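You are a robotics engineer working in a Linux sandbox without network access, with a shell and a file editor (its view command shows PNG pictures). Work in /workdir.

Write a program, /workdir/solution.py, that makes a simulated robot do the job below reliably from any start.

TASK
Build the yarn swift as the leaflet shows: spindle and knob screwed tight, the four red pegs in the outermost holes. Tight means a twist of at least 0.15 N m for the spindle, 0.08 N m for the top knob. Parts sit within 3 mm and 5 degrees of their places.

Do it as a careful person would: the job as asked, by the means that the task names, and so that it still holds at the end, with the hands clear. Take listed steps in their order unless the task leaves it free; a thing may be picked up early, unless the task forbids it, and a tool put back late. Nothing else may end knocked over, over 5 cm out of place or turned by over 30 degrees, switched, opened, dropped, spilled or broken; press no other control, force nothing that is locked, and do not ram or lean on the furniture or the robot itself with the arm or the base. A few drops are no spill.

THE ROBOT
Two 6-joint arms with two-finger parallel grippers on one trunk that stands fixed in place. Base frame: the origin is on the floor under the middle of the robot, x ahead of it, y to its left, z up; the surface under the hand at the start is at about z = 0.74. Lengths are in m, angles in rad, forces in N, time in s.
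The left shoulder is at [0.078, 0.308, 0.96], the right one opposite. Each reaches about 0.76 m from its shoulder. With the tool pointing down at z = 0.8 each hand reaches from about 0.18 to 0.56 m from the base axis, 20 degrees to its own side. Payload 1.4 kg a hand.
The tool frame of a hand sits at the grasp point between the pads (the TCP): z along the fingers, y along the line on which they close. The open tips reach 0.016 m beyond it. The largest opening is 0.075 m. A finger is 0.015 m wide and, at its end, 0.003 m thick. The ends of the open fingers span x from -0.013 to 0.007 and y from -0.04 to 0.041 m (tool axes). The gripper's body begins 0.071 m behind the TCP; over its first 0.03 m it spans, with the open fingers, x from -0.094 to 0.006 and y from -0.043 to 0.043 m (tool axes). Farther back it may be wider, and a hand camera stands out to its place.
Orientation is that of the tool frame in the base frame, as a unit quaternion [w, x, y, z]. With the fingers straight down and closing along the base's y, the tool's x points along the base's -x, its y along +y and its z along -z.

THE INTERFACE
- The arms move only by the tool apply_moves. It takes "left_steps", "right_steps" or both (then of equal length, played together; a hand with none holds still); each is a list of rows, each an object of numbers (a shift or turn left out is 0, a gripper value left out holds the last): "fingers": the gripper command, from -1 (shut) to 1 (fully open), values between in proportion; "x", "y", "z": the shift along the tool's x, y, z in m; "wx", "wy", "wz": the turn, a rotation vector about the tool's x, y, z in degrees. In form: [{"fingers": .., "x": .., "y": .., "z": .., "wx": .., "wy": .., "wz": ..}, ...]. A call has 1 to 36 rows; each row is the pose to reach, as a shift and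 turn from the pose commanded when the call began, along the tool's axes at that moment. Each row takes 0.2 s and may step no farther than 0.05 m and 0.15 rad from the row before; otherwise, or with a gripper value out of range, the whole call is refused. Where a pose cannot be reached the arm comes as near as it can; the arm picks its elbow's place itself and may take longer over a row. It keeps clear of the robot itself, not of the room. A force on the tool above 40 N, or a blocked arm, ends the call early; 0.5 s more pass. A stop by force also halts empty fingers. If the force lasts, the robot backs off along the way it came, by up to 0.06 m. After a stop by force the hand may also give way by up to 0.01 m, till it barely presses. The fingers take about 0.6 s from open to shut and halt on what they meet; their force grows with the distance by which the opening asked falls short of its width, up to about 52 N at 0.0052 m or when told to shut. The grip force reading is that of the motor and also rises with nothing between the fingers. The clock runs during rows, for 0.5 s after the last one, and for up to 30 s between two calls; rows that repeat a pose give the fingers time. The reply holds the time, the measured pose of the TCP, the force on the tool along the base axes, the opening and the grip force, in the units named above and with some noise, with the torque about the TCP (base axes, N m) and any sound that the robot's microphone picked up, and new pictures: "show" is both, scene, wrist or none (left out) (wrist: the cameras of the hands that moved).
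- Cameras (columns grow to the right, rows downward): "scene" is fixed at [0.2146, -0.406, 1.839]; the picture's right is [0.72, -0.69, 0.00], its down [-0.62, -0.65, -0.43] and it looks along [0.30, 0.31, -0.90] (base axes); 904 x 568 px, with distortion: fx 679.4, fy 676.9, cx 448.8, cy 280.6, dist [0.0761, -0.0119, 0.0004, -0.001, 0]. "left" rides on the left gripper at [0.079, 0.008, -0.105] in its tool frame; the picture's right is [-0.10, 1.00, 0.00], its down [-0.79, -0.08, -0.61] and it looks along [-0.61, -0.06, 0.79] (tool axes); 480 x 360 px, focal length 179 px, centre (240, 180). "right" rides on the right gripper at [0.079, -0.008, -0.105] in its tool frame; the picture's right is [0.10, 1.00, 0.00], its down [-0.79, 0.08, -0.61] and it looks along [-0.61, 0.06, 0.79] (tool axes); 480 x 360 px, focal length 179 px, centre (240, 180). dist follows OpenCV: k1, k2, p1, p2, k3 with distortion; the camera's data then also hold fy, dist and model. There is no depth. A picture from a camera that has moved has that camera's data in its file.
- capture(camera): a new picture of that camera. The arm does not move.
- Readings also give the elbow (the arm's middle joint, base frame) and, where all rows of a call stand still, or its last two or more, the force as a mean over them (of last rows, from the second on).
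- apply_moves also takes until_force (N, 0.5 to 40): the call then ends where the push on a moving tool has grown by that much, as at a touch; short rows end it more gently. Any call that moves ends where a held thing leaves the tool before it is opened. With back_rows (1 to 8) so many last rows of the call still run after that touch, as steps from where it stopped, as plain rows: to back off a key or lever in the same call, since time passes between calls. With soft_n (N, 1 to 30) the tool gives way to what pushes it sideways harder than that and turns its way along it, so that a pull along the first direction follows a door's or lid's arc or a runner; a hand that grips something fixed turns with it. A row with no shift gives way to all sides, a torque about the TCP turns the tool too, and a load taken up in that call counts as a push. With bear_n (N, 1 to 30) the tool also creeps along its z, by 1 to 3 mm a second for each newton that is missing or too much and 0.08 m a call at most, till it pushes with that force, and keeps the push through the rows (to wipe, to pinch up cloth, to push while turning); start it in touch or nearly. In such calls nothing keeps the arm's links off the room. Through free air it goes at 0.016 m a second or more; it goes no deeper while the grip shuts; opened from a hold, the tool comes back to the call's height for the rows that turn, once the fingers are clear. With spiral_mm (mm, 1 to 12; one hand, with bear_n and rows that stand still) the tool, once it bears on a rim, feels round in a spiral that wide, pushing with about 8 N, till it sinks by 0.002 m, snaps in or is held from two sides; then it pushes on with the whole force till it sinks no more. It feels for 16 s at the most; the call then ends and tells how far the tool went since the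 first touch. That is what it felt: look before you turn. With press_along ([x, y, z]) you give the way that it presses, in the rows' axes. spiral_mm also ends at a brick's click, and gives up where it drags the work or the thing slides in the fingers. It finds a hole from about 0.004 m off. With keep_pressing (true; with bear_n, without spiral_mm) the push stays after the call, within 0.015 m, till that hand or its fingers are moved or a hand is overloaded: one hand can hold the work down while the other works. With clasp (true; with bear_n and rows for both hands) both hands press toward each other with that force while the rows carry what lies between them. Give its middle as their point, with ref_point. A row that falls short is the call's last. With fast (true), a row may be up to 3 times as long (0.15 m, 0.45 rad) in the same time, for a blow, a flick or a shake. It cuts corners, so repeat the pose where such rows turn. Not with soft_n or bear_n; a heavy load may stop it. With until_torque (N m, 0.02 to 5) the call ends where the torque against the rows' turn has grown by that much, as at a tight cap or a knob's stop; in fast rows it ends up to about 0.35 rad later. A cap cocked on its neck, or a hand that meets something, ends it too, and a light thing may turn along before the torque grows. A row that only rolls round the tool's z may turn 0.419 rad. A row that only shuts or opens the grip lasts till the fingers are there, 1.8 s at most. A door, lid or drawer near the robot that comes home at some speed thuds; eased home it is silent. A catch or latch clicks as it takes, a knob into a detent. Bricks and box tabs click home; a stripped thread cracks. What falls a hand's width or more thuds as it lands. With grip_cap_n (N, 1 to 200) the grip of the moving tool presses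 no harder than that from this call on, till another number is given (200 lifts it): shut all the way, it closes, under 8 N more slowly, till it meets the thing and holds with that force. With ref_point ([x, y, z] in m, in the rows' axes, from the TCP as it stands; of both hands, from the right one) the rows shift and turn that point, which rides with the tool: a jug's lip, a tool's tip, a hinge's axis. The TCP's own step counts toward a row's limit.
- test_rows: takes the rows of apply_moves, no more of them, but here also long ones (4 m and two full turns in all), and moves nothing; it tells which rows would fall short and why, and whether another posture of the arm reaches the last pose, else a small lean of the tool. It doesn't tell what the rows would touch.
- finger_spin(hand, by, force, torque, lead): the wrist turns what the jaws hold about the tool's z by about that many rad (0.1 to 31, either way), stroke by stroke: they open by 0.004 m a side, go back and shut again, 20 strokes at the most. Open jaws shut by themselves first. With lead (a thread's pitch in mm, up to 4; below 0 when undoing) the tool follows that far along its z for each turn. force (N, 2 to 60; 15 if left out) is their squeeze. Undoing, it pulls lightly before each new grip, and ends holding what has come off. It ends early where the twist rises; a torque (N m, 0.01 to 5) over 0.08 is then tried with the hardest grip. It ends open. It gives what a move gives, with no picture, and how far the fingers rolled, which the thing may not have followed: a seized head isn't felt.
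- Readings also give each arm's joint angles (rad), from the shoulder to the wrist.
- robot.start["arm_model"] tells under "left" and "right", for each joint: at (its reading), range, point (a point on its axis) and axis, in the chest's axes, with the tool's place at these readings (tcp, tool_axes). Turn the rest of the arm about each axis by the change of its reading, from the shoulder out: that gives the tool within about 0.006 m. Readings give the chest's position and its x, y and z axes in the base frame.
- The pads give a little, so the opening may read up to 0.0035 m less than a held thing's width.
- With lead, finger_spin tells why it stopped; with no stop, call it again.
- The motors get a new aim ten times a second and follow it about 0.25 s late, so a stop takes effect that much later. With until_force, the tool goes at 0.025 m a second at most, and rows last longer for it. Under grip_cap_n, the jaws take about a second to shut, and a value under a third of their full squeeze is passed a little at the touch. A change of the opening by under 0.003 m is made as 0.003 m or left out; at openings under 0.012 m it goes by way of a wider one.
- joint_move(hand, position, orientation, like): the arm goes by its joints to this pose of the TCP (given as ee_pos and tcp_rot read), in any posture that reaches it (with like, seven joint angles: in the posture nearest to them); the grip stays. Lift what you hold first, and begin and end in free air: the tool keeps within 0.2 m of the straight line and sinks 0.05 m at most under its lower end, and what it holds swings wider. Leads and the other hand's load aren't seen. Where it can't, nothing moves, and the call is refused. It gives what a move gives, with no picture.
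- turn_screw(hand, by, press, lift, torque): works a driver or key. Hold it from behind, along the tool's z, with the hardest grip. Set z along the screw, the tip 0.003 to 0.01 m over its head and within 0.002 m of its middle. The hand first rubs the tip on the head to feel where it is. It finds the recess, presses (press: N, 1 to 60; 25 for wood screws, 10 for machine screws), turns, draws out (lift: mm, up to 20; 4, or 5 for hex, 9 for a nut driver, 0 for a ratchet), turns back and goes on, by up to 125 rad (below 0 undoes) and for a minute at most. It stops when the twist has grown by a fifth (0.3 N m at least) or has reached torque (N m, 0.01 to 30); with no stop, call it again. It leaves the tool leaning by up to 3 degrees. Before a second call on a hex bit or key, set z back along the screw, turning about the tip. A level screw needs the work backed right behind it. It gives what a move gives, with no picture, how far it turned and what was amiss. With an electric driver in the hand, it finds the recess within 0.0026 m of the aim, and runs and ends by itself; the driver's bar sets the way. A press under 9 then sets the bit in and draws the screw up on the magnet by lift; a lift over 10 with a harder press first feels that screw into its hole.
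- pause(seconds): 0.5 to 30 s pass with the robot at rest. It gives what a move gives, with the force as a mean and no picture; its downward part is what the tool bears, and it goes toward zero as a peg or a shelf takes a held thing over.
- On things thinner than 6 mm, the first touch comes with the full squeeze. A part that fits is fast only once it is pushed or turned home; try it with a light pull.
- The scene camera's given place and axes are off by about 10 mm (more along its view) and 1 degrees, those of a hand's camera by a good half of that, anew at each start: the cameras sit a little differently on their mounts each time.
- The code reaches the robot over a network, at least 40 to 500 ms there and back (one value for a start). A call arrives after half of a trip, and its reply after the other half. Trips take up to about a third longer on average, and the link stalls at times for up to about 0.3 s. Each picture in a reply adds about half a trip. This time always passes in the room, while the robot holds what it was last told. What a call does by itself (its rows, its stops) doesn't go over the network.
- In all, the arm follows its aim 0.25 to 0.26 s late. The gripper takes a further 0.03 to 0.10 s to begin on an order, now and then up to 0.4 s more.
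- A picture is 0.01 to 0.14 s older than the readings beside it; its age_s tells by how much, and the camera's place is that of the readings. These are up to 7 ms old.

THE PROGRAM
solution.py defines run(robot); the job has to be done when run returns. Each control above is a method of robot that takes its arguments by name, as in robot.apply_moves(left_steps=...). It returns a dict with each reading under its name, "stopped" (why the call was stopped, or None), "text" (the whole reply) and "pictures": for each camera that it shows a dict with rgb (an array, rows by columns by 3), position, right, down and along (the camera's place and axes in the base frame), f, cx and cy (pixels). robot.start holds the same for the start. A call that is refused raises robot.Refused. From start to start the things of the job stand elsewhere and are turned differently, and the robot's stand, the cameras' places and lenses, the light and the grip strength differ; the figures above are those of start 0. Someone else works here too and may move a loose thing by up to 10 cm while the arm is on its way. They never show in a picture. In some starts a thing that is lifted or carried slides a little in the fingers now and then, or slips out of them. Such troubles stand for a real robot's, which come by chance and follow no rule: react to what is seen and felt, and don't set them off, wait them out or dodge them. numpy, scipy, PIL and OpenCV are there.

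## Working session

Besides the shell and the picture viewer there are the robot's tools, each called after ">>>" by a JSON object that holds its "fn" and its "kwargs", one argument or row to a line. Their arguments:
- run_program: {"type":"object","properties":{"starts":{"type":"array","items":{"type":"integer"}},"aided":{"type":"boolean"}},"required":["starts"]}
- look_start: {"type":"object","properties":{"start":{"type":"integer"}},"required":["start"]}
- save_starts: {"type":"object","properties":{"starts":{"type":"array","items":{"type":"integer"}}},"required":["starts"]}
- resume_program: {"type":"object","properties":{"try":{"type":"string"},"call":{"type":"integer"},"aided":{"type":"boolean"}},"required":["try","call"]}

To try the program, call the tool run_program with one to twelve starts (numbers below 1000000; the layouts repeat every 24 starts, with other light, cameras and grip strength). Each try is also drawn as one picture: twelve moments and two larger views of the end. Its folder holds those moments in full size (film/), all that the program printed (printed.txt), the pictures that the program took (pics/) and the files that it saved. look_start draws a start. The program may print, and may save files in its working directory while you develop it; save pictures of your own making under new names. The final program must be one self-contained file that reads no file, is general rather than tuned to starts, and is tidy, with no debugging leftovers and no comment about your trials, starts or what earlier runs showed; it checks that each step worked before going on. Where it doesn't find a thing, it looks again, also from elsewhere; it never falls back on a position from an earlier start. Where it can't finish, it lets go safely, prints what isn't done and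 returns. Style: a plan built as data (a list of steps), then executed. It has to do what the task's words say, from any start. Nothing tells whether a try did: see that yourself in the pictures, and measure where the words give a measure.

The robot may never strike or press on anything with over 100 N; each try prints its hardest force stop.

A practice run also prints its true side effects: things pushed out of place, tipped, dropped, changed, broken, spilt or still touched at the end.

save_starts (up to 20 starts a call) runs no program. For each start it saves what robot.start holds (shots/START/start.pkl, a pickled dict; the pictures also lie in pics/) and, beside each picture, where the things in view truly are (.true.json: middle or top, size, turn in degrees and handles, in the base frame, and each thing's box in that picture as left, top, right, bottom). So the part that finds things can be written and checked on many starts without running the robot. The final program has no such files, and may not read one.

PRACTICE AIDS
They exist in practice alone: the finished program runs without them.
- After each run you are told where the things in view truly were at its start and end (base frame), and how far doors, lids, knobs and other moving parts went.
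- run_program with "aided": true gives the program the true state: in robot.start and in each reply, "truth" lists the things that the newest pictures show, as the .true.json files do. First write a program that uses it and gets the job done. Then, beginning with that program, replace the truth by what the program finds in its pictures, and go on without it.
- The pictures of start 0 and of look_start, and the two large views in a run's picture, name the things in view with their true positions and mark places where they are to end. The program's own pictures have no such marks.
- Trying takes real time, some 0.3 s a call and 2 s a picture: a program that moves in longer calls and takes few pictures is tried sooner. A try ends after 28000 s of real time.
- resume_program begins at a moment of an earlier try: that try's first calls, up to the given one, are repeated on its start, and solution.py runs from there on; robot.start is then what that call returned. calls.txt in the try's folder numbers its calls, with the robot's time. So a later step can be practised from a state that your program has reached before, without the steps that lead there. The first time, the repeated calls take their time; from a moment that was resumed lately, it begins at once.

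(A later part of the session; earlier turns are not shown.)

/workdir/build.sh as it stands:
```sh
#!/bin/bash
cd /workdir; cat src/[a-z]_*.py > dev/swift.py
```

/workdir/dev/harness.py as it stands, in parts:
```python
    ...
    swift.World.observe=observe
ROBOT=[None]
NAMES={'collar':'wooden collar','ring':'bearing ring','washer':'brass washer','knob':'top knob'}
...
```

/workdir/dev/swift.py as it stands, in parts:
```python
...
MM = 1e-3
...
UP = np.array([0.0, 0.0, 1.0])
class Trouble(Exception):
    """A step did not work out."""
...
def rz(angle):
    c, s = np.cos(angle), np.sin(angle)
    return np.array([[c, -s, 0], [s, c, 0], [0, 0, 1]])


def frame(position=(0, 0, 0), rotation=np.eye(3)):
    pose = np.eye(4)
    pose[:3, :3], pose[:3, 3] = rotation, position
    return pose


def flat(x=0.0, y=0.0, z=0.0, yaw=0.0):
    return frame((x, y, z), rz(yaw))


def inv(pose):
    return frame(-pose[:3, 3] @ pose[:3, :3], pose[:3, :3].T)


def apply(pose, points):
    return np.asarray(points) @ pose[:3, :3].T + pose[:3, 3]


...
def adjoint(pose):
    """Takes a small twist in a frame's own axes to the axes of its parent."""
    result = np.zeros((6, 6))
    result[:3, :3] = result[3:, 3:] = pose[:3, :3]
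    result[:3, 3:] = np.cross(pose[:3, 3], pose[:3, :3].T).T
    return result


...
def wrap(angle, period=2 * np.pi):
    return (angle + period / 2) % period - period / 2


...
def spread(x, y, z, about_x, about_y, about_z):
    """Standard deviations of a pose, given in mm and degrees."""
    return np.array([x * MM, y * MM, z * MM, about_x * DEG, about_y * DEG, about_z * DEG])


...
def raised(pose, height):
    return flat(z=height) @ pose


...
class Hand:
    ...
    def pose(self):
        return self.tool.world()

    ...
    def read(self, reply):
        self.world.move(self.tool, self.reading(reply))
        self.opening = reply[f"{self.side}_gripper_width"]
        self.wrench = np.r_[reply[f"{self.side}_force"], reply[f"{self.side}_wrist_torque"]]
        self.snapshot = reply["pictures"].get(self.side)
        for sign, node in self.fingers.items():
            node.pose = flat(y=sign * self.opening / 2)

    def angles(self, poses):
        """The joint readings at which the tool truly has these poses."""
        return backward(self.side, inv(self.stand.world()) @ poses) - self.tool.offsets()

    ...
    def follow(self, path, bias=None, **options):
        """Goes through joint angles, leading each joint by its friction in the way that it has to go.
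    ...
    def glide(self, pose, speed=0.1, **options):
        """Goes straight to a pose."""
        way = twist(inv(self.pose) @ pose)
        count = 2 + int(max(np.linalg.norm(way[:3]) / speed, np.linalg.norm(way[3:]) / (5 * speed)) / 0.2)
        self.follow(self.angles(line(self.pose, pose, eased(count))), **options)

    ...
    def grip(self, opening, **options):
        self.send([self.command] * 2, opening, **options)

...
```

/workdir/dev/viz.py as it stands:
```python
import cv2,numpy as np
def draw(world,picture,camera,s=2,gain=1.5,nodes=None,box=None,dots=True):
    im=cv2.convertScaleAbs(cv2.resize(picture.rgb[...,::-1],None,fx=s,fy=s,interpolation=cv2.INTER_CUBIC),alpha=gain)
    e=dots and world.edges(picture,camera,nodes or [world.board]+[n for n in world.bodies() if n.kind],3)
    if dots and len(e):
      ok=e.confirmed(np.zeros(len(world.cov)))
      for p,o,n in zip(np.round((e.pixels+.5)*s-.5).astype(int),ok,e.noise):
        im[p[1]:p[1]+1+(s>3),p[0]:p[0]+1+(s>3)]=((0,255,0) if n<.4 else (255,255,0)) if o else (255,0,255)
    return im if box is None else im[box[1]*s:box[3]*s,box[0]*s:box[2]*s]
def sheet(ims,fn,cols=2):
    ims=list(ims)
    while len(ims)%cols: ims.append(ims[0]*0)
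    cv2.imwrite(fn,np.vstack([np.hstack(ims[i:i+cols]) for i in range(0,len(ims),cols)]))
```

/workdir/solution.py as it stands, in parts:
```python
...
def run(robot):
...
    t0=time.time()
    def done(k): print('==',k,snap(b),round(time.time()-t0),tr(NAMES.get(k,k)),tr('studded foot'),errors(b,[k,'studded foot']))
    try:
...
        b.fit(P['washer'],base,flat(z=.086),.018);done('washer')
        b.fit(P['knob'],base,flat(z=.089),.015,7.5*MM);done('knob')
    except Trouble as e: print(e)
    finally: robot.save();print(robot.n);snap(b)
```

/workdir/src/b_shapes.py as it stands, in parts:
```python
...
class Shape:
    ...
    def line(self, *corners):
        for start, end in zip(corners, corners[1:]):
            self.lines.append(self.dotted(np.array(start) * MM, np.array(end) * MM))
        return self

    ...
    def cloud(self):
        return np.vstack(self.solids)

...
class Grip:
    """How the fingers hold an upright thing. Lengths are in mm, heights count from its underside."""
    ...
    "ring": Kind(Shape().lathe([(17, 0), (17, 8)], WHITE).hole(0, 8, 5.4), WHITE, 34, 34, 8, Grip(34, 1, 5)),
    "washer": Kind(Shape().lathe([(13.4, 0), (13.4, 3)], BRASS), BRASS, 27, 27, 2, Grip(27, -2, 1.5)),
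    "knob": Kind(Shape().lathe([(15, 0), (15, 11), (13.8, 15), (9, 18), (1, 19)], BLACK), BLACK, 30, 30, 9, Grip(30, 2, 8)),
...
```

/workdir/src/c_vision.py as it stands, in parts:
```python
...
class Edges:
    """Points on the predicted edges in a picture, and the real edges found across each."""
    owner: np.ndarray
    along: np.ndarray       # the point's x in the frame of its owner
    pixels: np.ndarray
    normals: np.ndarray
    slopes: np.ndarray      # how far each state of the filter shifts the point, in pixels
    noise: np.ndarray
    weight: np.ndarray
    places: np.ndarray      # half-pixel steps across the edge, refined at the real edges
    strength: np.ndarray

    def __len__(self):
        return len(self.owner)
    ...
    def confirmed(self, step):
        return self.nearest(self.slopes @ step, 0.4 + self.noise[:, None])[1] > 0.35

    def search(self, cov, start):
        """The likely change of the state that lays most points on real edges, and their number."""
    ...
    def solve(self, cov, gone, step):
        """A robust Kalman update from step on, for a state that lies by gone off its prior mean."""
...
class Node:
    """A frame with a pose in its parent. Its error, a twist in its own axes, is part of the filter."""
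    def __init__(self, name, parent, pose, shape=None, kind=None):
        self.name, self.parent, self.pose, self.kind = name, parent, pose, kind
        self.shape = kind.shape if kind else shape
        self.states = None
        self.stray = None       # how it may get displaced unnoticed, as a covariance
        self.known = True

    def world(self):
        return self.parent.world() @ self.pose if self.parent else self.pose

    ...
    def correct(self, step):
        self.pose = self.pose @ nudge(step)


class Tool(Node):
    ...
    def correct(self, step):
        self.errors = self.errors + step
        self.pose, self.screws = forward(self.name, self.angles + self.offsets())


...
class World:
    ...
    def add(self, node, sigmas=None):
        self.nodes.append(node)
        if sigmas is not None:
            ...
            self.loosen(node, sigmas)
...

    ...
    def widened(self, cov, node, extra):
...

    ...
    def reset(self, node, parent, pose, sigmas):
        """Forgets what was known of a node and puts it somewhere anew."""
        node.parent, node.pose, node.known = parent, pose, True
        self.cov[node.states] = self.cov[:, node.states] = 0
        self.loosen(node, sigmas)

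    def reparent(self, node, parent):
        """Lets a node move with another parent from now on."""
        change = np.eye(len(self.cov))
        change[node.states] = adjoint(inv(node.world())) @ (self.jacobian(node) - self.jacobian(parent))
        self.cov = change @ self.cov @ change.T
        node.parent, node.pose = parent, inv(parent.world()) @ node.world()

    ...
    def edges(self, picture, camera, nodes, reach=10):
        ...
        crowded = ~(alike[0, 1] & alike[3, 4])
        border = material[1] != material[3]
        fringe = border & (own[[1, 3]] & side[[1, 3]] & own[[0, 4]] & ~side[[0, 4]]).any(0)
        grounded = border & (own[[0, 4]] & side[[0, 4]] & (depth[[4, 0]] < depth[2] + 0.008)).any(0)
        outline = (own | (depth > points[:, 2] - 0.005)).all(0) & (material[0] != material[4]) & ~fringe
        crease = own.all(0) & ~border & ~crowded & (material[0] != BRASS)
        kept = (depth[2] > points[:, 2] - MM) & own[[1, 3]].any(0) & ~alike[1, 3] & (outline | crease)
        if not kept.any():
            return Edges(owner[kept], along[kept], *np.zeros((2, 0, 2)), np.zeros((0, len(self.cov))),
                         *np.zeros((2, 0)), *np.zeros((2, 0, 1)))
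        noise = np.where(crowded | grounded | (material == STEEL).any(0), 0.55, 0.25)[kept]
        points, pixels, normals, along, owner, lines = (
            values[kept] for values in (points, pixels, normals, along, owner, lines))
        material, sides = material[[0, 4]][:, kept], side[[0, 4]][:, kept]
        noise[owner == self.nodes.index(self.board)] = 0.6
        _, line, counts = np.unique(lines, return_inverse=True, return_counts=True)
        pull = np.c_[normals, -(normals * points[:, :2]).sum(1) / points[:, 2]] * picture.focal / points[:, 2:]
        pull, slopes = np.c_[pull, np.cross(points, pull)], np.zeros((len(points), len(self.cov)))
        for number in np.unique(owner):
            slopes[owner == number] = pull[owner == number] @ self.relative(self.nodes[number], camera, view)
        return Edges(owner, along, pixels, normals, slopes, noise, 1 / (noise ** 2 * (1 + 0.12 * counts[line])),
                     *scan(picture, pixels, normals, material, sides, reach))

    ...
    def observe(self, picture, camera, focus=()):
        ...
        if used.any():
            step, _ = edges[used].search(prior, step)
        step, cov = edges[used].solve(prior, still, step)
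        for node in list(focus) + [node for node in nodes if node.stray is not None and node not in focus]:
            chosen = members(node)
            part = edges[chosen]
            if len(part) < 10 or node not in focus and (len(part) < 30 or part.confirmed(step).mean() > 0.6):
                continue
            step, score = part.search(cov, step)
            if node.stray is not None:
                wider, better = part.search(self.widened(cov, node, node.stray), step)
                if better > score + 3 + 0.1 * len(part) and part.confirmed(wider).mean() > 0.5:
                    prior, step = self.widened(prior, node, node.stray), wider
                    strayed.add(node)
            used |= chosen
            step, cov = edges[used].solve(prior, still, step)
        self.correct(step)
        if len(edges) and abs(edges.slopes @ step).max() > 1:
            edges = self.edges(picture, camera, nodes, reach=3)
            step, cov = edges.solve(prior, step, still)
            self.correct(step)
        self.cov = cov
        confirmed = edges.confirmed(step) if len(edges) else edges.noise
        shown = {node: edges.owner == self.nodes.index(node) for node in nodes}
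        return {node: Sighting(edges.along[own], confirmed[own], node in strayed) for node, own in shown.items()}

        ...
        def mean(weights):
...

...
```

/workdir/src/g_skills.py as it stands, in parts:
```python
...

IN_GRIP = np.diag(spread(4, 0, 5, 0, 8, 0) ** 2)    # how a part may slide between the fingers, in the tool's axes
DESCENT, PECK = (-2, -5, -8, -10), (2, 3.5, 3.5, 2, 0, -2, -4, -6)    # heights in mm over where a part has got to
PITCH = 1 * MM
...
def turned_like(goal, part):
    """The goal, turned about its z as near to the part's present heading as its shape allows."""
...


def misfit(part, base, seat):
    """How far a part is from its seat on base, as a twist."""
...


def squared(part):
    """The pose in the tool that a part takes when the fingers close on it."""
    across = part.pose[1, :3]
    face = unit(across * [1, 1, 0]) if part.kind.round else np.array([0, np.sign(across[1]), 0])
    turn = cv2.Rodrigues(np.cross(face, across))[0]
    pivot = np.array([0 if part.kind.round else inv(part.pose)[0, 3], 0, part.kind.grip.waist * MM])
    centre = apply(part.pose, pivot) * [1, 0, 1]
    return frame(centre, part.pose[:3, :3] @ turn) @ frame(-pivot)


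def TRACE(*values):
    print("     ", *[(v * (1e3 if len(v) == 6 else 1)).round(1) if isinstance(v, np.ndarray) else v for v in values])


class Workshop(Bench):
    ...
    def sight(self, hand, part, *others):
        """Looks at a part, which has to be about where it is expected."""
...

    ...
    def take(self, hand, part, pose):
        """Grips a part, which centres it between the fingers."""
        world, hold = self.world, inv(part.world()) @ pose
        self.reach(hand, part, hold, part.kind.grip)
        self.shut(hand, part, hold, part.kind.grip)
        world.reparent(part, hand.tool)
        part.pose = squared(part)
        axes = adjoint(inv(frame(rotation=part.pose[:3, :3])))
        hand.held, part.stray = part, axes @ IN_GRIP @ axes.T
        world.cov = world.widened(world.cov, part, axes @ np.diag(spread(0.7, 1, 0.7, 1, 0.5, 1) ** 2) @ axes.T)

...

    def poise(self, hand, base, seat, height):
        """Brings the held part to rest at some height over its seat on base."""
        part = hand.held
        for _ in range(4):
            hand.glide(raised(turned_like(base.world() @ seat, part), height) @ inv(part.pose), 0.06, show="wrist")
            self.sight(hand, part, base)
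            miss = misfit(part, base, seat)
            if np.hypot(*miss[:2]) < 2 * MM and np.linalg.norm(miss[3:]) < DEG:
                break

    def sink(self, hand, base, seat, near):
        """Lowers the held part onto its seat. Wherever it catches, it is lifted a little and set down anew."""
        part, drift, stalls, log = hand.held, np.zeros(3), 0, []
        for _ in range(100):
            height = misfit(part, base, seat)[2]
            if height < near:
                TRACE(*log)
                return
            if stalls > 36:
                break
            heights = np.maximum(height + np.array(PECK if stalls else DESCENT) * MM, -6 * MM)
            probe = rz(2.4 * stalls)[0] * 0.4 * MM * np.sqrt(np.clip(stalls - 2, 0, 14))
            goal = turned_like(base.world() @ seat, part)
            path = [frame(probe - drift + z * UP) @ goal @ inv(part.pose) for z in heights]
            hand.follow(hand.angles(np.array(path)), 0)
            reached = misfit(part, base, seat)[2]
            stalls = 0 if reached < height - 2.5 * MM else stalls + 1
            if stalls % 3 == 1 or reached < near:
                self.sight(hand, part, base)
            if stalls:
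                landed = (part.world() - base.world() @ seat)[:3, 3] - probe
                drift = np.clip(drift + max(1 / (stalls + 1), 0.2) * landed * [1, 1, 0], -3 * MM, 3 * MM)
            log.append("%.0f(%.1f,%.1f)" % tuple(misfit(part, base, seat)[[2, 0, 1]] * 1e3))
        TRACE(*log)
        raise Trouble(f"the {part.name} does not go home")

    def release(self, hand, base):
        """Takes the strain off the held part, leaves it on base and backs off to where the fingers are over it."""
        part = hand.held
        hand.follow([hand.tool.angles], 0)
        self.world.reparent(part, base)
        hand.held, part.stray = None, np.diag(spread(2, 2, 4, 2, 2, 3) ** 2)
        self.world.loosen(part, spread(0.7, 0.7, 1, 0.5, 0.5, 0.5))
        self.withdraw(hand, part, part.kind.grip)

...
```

>>> {"fn": "resume_program", "kwargs": {
  "try": "033_start9",
  "call": 261,
  "aided": true
}}

```text
start 9: the program ran to its end; ended at 747 s after 60 calls; force stops 0; side effects: ys washer is still touched; picture: runs/034_start9/film.png
truly, at the start (base frame, m): studded foot middle [0.485, 0.0, 0.763], turned -90.0 degrees; cross foot middle [0.475, -0.335, 0.758], turned 0.0 degrees; wooden collar middle [0.576, -0.112, 0.768], turned 89.0 degrees; bearing ring middle [0.472, -0.403, 0.744], turned 140.0 degrees; lower arm middle [0.278, 0.0, 0.757], turned -90.0 degrees; upper arm middle [0.338, 0.0, 0.757], turned -90.0 degrees; brass washer middle [0.305, -0.27, 0.758], turned -90.0 degrees; skein peg middle [0.56, 0.325, 0.796], turned -90.0 degrees; skein peg middle [0.49, 0.325, 0.796], turned -90.0 degrees; skein peg middle [0.56, 0.27, 0.796], turned -90.0 degrees; skein peg middle [0.49, 0.27, 0.796], turned -90.0 degrees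; spindle middle [0.56, 0.19, 0.788], turned -90.0 degrees; top knob middle [0.45, -0.255, 0.757], turned -90.0 degrees; tea towel middle [0.402, 0.501, 0.76], its own corners [[0.445, 0.488, 0.741], [0.481, 0.608, 0.742], [0.404, 0.588, 0.742], [0.287, 0.444, 0.741]], 24% lying open; work board middle [0.43, 0.0, 0.752], turned -90.0 degrees
truly, at the end (base frame, m): studded foot middle [0.428, 0.106, 0.764], turned -94.0 degrees; cross foot middle [0.428, 0.106, 0.758], turned -3.0 degrees; wooden collar middle [0.428, 0.107, 0.788], turned 104.0 degrees; lower arm middle [0.428, 0.107, 0.825], turned -93.0 degrees; upper arm middle [0.428, 0.106, 0.825], turned 177.0 degrees; brass washer middle [0.421, 0.106, 0.849], turned -124.0 degrees; skein peg middle [0.56, 0.325, 0.796], turned -90.0 degrees; skein peg middle [0.49, 0.325, 0.796], turned -90.0 degrees; skein peg middle [0.56, 0.27, 0.796], turned -90.0 degrees; skein peg middle [0.49, 0.27, 0.796], turned -90.0 degrees; spindle middle [0.428, 0.106, 0.808], turned -150.0 degrees; top knob middle [0.45, -0.255, 0.757], turned -90.0 degrees; work board middle [0.43, 0.0, 0.752], turned -90.0 degrees; tea towel middle [0.402, 0.501, 0.76], its own corners [[0.445, 0.488, 0.741], [0.481, 0.608, 0.742], [0.404, 0.588, 0.742], [0.287, 0.444, 0.741]], 24% lying open
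      carry washer right 1.77 1.77 False
      shut [-0.3 -0.3 -0. ]
      9(2.2,0.7) 2(0.6,1.5) 3(0.4,2.0) 3(0.9,1.9) 3(0.6,2.0) 2(2.9,1.8) 2(0.4,3.1) 2(2.1,1.6) 2(3.2,2.4) 3(1.3,2.8) 3(3.3,2.0) 2(3.1,2.6) 11(1.1,1.8) 11(1.2,-4.4) 11(-2.4,-2.2) 11(0.5,-1.5) 11(-2.1,-3.6) 11(-3.0,0.0) 11(4.6,-1.6) 11(-0.7,-2.0) 10(1.9,0.6) 10(0.0,-1.9) 10(-1.4,1.0) 11(-0.5,-0.2) 11(-1.7,-0.9) 11(1.3,1.1) 11(0.1,-1.0) 11(-1.8,-0.9) 11(2.2,1.1) 11(0.3,-0.5) 11(-1.6,1.1) 11(1.4,-0.1) 11(-1.1,-0.3) 11(0.9,1.8) 11(0.2,-1.2) 11(-2.4,-0.5) 10(1.0,1.3) 11(-2.4,-0.7) 11(-2.2,0.4)
the washer does not go home
321
```

```bash
cd /workdir && ls runs/034_start9/obs | tr '\n' ' '; python dev/show.py 034 268 269 270 273 277 281 285 289 300 -s 4 -b 175,130,305,225 -g 1.4 | cut -c1-250
```

```text
0263.pkl 0264.pkl 0265.pkl 0267.pkl 0268.pkl 0269.pkl 0273.pkl 0277.pkl 0281.pkl 0285.pkl 0289.pkl 0293.pkl 0297.pkl 0301.pkl 0305.pkl 0309.pkl 0313.pkl 0317.pkl 0321.pkl 268 {'board': (55, 0.98), 'peg block': (38, 1.0), 'studded foot': (147, 0.97), 'cross foot': (36, 0.56), 'lower arm': (400, 0.9), 'upper arm': (177, 0.49), 'washer': (50, 0.92), 'spindle': (38, 0.5), 'peg 1': (38, 0.79), 'peg 2': (43, 0.88), 'peg 3':
269 {'board': (54, 0.91), 'peg block': (67, 0.84), 'studded foot': (189, 0.99), 'cross foot': (42, 0.5), 'lower arm': (391, 0.91), 'upper arm': (180, 0.53), 'washer': (49, 0.9), 'peg 2': (38, 0.84), 'peg 3': (51, 0.82), 'peg 4': (47, 0.87)}
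269 {'board': (54, 0.91), 'peg block': (67, 0.84), 'studded foot': (189, 0.99), 'cross foot': (42, 0.5), 'lower arm': (391, 0.91), 'upper arm': (180, 0.53), 'washer': (49, 0.9), 'peg 2': (38, 0.87), 'peg 3': (51, 0.84), 'peg 4': (47, 0.87)}
273 {'board': (52, 0.94), 'peg block': (56, 0.89), 'studded foot': (198, 0.98), 'cross foot': (44, 0.48), 'lower arm': (386, 0.88), 'upper arm': (172, 0.5), 'washer': (45, 0.82, 'S'), 'peg 2': (34, 0.85), 'peg 3': (42, 0.83), 'peg 4': (41, 0.9)}
277 {'board': (37, 0.62), 'peg block': (61, 0.9), 'studded foot': (186, 0.98), 'cross foot': (44, 0.48), 'lower arm': (386, 0.87), 'upper arm': (176, 0.52), 'washer': (42, 0.83), 'spindle': (27, 0.48), 'peg 2': (34, 0.85), 'peg 3': (49, 0.94), 'peg 4
281 {'board': (28, 0.64), 'peg block': (63, 0.87), 'studded foot': (194, 0.97), 'cross foot': (45, 0.47), 'lower arm': (390, 0.87), 'upper arm': (170, 0.52), 'washer': (43, 0.81), 'spindle': (28, 0.64), 'peg 2': (35, 0.86), 'peg 3': (54, 0.93), 'peg 
285 {'board': (31, 0.58), 'peg block': (67, 0.9), 'studded foot': (209, 0.99), 'cross foot': (42, 0.5), 'lower arm': (391, 0.89), 'upper arm': (166, 0.51), 'washer': (41, 0.83), 'spindle': (28, 0.68), 'peg 2': (34, 0.82), 'peg 3': (55, 0.91), 'peg 4'
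289 {'board': (52, 0.83), 'peg block': (61, 0.9), 'studded foot': (211, 0.97), 'cross foot': (38, 0.5), 'lower arm': (395, 0.89), 'upper arm': (163, 0.5), 'washer': (48, 0.75), 'peg 2': (33, 0.91), 'peg 3': (59, 0.98), 'peg 4': (39, 0.97)}
301 {'board': (55, 0.87), 'peg block': (83, 0.92), 'studded foot': (217, 0.99), 'cross foot': (36, 0.69), 'lower arm': (394, 0.92), 'upper arm': (156, 0.49), 'washer': (47, 0.85), 'peg 2': (39, 0.9), 'peg 3': (70, 1.0), 'peg 4': (46, 0.91)}
```

View /workdir/tmp/w.png

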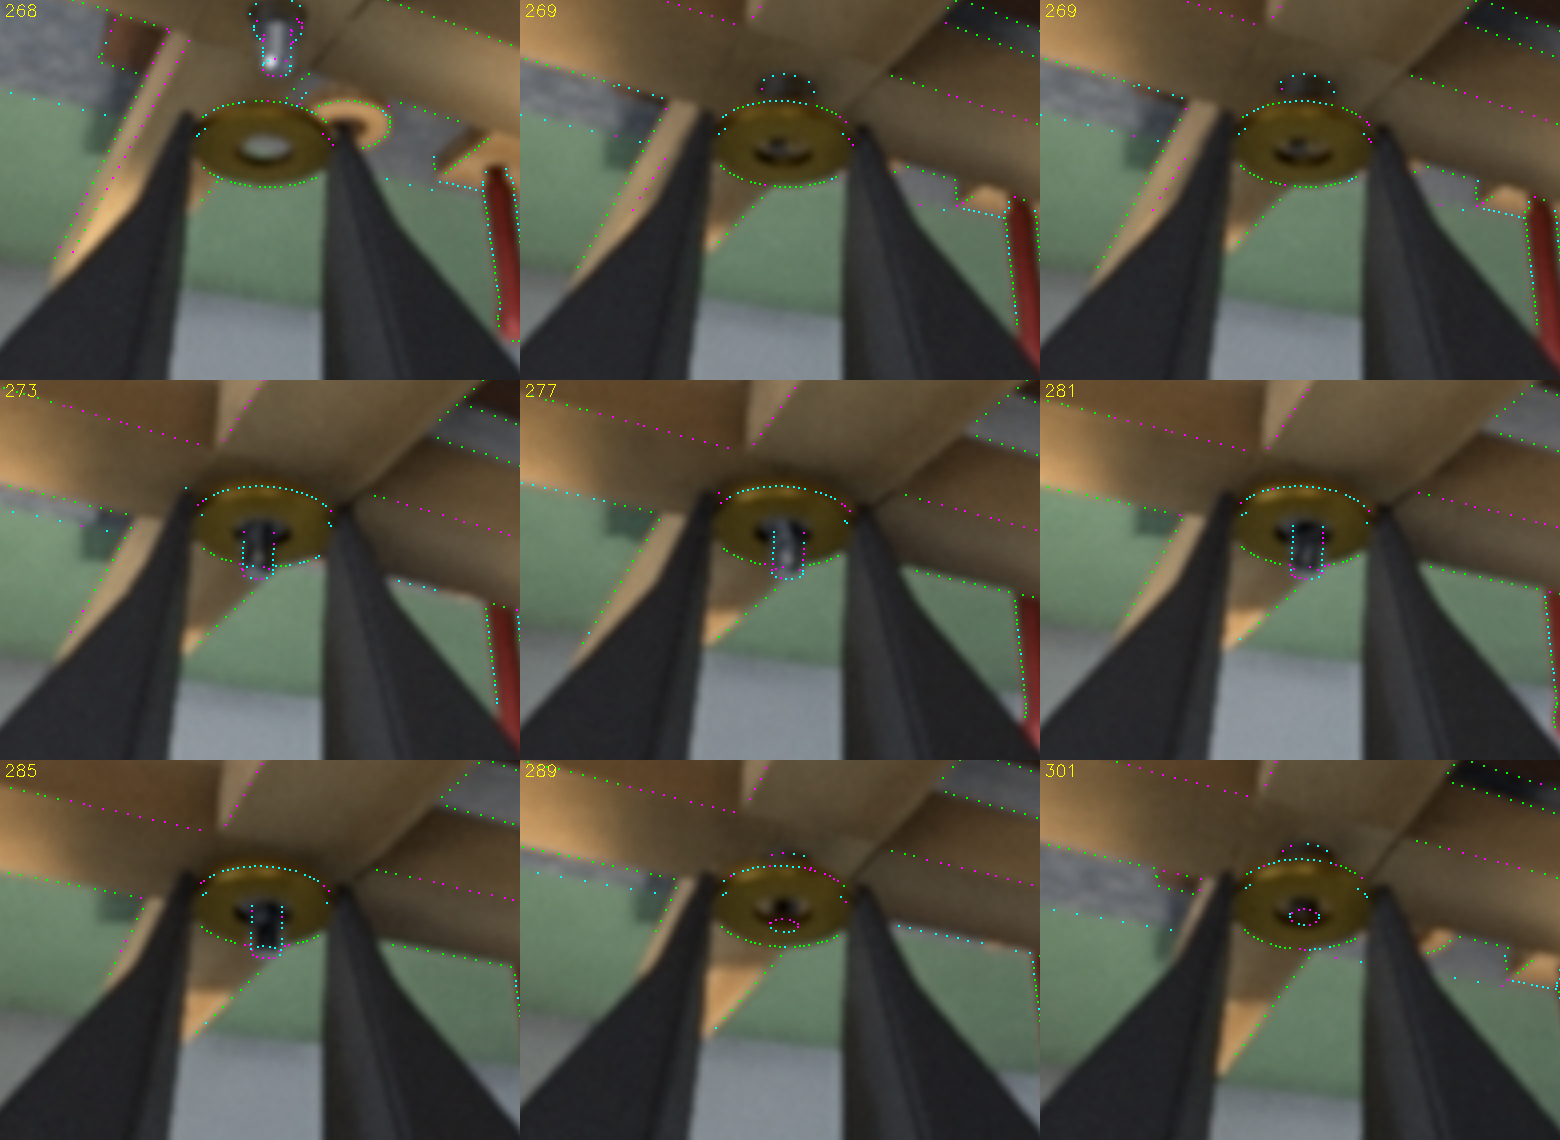

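```bash
cd /workdir && python - <<'EOF'
p='src/b_shapes.py';s=open(p).read()
s=s.replace("Grip(27, -2, 1.5)","Grip(27, -0.5, 1.5)")
open(p,'w').write(s)
p='src/c_vision.py';s=open(p).read()
s=s.replace('''    along: np.ndarray       # the point's x in the frame of its owner
''','''    along: np.ndarray       # the point's x in the frame of its owner
    crease: np.ndarray      # whether it lies between two faces of its owner
''')
s=s.replace("return Edges(owner[kept], along[kept], *np.zeros","return Edges(owner[kept], along[kept], kept[kept], *np.zeros")
s=s.replace('''        points, pixels, normals, along, owner, lines = (
            values[kept] for values in (points, pixels, normals, along, owner, lines))''','''        points, pixels, normals, along, crease, owner, lines = (
            values[kept] for values in (points, pixels, normals, along, crease, owner, lines))''')
s=s.replace("return Edges(owner, along, pixels,","return Edges(owner, along, crease, pixels,")
s=s.replace("shown = {node: edges.owner == self.nodes.index(node) for node in nodes}","shown = {node: (edges.owner == self.nodes.index(node)) & ~edges.crease for node in nodes}")
s=s.replace('''        self.known = True
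''','''        self.steady = False     # whether pictures serve only to tell that it has not strayed
        self.known = True
''',1)
s=s.replace('''            step, score = part.search(cov, step)
            if node.stray is not None:
                wider, better = part.search(self.widened(cov, node, node.stray), step)
                if better > score + 3 + 0.1 * len(part) and part.confirmed(wider).mean() > 0.5:
                    prior, step = self.widened(prior, node, node.stray), wider
                    strayed.add(node)
            used |= chosen
            step, cov = edges[used].solve(prior, still, step)
        self.correct(step)
        if len(edges) and abs(edges.slopes @ step).max() > 1:
            edges = self.edges(picture, camera, nodes, reach=3)
            step, cov = edges.solve(prior, step, still)
''','''            near, score = part.search(cov, step)
            if node.stray is not None:
                wider, better = part.search(self.widened(cov, node, node.stray), near)
                if better > score + 3 + 0.1 * len(part) and part.confirmed(wider).mean() > 0.5:
                    prior, near = self.widened(prior, node, node.stray), wider
                    strayed.add(node)
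            if node in strayed or not node.steady:
                used |= chosen
                step, cov = edges[used].solve(prior, still, near)
        self.correct(step)
        if len(edges) and abs(edges.slopes @ step).max() > 1:
            edges = self.edges(picture, camera, nodes, reach=3)
            idle = [number for number, node in enumerate(self.nodes) if node.steady and node not in strayed]
            step, cov = edges[~np.isin(edges.owner, idle)].solve(prior, step, still)
''')
s=s.replace("node.parent, node.pose, node.known = parent, pose, True\n        self.cov[node.states] =","node.parent, node.pose, node.known, node.steady = parent, pose, True, False\n        self.cov[node.states] =")
s=s.replace("        node.parent, node.pose = parent, inv(parent.world()) @ node.world()","        node.parent, node.pose, node.steady = parent, inv(parent.world()) @ node.world(), False")
open(p,'w').write(s)
p='src/g_skills.py';s=open(p).read()
s=s.replace('''IN_GRIP = np.diag(spread(4, 0, 5, 0, 8, 0) ** 2)    # how a part may slide between the fingers, in the tool's axes
''','')
i=s.index('def squared(');j=s.index('def TRACE(')
s=s[:i]+'''def pinch(part):
    """The middle of the grip on a held part, in the part's frame, with its y along the fingers' closing line."""
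    across = part.pose[1, :3]
    heading = np.arctan2(-across[0], across[1])
    if part.kind.round:
        return flat(z=part.kind.grip.waist * MM, yaw=heading)
    return flat(inv(part.pose)[0, 3], 0, part.kind.grip.waist * MM, heading - wrap(heading, np.pi))


def squared(part):
    """The pose in the tool that a part takes when the fingers close on it."""
    middle = part.pose @ pinch(part)
    turn = cv2.Rodrigues(np.cross(middle[:3, 1], (0, 1, 0)))[0]
    return frame(middle[:3, 3] * [1, 0, 1], turn @ middle[:3, :3]) @ inv(pinch(part))


'''+s[j:]
i=s.index('        axes = adjoint(inv(frame(rotation');j=s.index('    def poise(')
s=s[:i]+'''        axes = adjoint(pinch(part))
        hand.held, part.stray = part, axes @ np.diag(spread(1.2, 0, 5, 0, 8, 0) ** 2) @ axes.T
        world.cov = world.widened(world.cov, part, axes @ np.diag(spread(0.4, 0.7, 0.7, 1, 1, 1) ** 2) @ axes.T)

    def lift(self, hand, height):
        hand.glide(raised(hand.pose, height), 0.06, show="wrist")
        self.sight(hand, hand.held)
        hand.held.steady = hand.held.kind.round

'''+s[j:]
i=s.index('    def sink(');j=s.index('    def release(')
s=s[:i]+'''    def sink(self, hand, base, seat, near):
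        """Lowers the held part onto its seat. Wherever it catches, it is lifted a little and set down anew."""
        part, drift, stalls, log = hand.held, np.zeros(3), 0, []

        def gap():
            """How far the part, or else the fingertips, can still go down."""
            tips = apply(inv(base.world() @ seat) @ hand.pose, hand.cloud(hand.opening))[:, 2].min()
            return min(misfit(part, base, seat)[2], tips - MM)

        for _ in range(100):
            if gap() < near:
                TRACE(*log)
                return
            if stalls > 36:
                break
            height = misfit(part, base, seat)[2]
            heights = np.maximum(height + np.array(PECK if stalls else DESCENT) * MM, -6 * MM)
            probe = rz(2.4 * stalls)[0] * 0.4 * MM * np.sqrt(np.clip(stalls - 2, 0, 14))
            goal = turned_like(base.world() @ seat, part)
            path = [frame(probe - drift + z * UP) @ goal @ inv(part.pose) for z in heights]
            hand.follow(hand.angles(np.array(path)), 0)
            stalls = 0 if abs(misfit(part, base, seat)[2] - height) > 2.5 * MM else stalls + 1
            if stalls % 3 == 1 or gap() < near:
                self.sight(hand, part, base)
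            if stalls:
                landed = (part.world() - base.world() @ seat)[:3, 3] - probe
                drift = np.clip(drift + max(1 / (stalls + 1), 0.2) * landed * [1, 1, 0], -3 * MM, 3 * MM)
            log.append("%.1f(%.1f,%.1f)" % (gap() * 1e3, *(part.world() - base.world() @ seat)[:2, 3] * 1e3))
        TRACE(*log)
        raise Trouble(f"the {part.name} does not go home")

'''+s[j:]
open(p,'w').write(s)
p='dev/harness.py';s=open(p).read()
s=s.replace("ROBOT=[None]","ROBOT=[None];swift.Node.steady=False")
open(p,'w').write(s)
p='solution.py';s=open(p).read()
s=s.replace("flat(z=.086),.018)","flat(z=.086),.018,1.2*MM)")
open(p,'w').write(s)
EOF
./build.sh; python dev/show.py 034 268 273 -s 4 -b 175,130,305,225 -g 1.4 | cut -c1-250
```

```text
268 {'board': (55, 0.98), 'peg block': (28, 1.0), 'studded foot': (98, 0.97), 'lower arm': (269, 0.88), 'upper arm': (115, 0.71), 'washer': (50, 0.92), 'spindle': (37, 0.51), 'peg 1': (38, 0.79), 'peg 2': (43, 0.88), 'peg 3': (65, 0.94), 'peg 4': (54
273 {'board': (52, 0.94), 'studded foot': (135, 0.99), 'lower arm': (259, 0.92), 'upper arm': (119, 0.72), 'washer': (45, 0.82, 'S'), 'peg 2': (34, 0.82), 'peg 3': (42, 0.83), 'peg 4': (41, 0.9)}
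```

>>> {"fn": "resume_program", "kwargs": {
  "try": "033_start9",
  "call": 261,
  "aided": true
}}

```text
start 9: the program ran to its end; ended at 657 s after 15 calls; force stops 0; side effects: none; picture: runs/035_start9/film.png
truly, at the start (base frame, m): studded foot middle [0.485, 0.0, 0.763], turned -90.0 degrees; cross foot middle [0.475, -0.335, 0.758], turned 0.0 degrees; wooden collar middle [0.576, -0.112, 0.768], turned 89.0 degrees; bearing ring middle [0.472, -0.403, 0.744], turned 140.0 degrees; lower arm middle [0.278, 0.0, 0.757], turned -90.0 degrees; upper arm middle [0.338, 0.0, 0.757], turned -90.0 degrees; brass washer middle [0.305, -0.27, 0.758], turned -90.0 degrees; skein peg middle [0.56, 0.325, 0.796], turned -90.0 degrees; skein peg middle [0.49, 0.325, 0.796], turned -90.0 degrees; skein peg middle [0.56, 0.27, 0.796], turned -90.0 degrees; skein peg middle [0.49, 0.27, 0.796], turned -90.0 degrees; spindle middle [0.56, 0.19, 0.788], turned -90.0 degrees; top knob middle [0.45, -0.255, 0.757], turned -90.0 degrees; tea towel middle [0.402, 0.501, 0.76], its own corners [[0.445, 0.488, 0.741], [0.481, 0.608, 0.742], [0.404, 0.588, 0.742], [0.287, 0.444, 0.741]], 24% lying open; work board middle [0.43, 0.0, 0.752], turned -90.0 degrees
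truly, at the end (base frame, m): studded foot middle [0.427, 0.106, 0.764], turned -94.0 degrees; cross foot middle [0.427, 0.106, 0.758], turned -3.0 degrees; wooden collar middle [0.427, 0.106, 0.788], turned 104.0 degrees; lower arm middle [0.428, 0.106, 0.825], turned -94.0 degrees; upper arm middle [0.427, 0.106, 0.825], turned 177.0 degrees; brass washer middle [0.427, 0.105, 0.839], turned -85.0 degrees; skein peg middle [0.56, 0.325, 0.796], turned -90.0 degrees; skein peg middle [0.49, 0.325, 0.796], turned -90.0 degrees; skein peg middle [0.56, 0.27, 0.796], turned -90.0 degrees; skein peg middle [0.49, 0.27, 0.796], turned -90.0 degrees; spindle middle [0.427, 0.106, 0.808], turned -150.0 degrees; top knob middle [0.45, -0.255, 0.757], turned -90.0 degrees; work board middle [0.43, 0.0, 0.752], turned -90.0 degrees; tea towel middle [0.402, 0.501, 0.76], its own corners [[0.445, 0.488, 0.741], [0.481, 0.608, 0.742], [0.404, 0.588, 0.742], [0.287, 0.444, 0.741]], 24% lying open
      carry washer right 1.52 1.52 False
      shut [-0.2 -0.8 -0.1]
      4.7(0.7,1.6) 1.0(0.8,0.6)
      left [  2.7   2.9   1.7  23.6 -26.2   0.3]
the washer does not sit right
276
```

```bash
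cd /workdir && ls && wc -l src/*.py dev/*.py && cat build.sh && cat solution.py
```

```text
build.sh
dev
pics
runs
shots
solution.py
src
start0
tmp
   156 src/a_geometry.py
   222 src/b_shapes.py
   516 src/c_vision.py
   152 src/d_hands.py
   155 src/e_planning.py
   130 src/f_bench.py
   261 src/g_skills.py
    63 dev/base.py
    85 dev/eye.py
    99 dev/fit0.py
    46 dev/geo.py
    76 dev/harness.py
    38 dev/resid.py
    17 dev/show.py
  1592 dev/swift.py
    12 dev/truth.py
    13 dev/viz.py
  3633 total
#!/bin/bash
cd /workdir; cat src/[a-z]_*.py > dev/swift.py
import sys,time; sys.path.insert(0,'/workdir/dev')
from swift import *
from harness import *
def tr(name): 
    t=ROBOT[0].seen[name][0];return t['centre'],t['yaw'],t['tilt']
def run(robot):
    robot,b,_=resume(robot,'033_start9',261);ROBOT[0]=robot;W=b.world;watch(False);P=b.parts;base=P['studded foot'];arms=[P['lower arm'],P['upper arm']]
    t0=time.time()
    def done(k): print('==',k,snap(b),round(time.time()-t0),tr(NAMES.get(k,k)),tr('studded foot'),errors(b,[k,'studded foot']))
    try:
        #b.steer(base,arms,flat(z=.068),np.clip(apply(W.trunk.world(),[.41,.12,0])[:2],(-.05,-.05),(.015,.12)));done('lower arm')
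        b.fit(P['washer'],base,flat(z=.086),.018,1.2*MM);done('washer')
        b.fit(P['knob'],base,flat(z=.089),.015,7.5*MM);done('knob')
    except Trouble as e: print(e)
    finally: robot.save();print(robot.n);snap(b)
```

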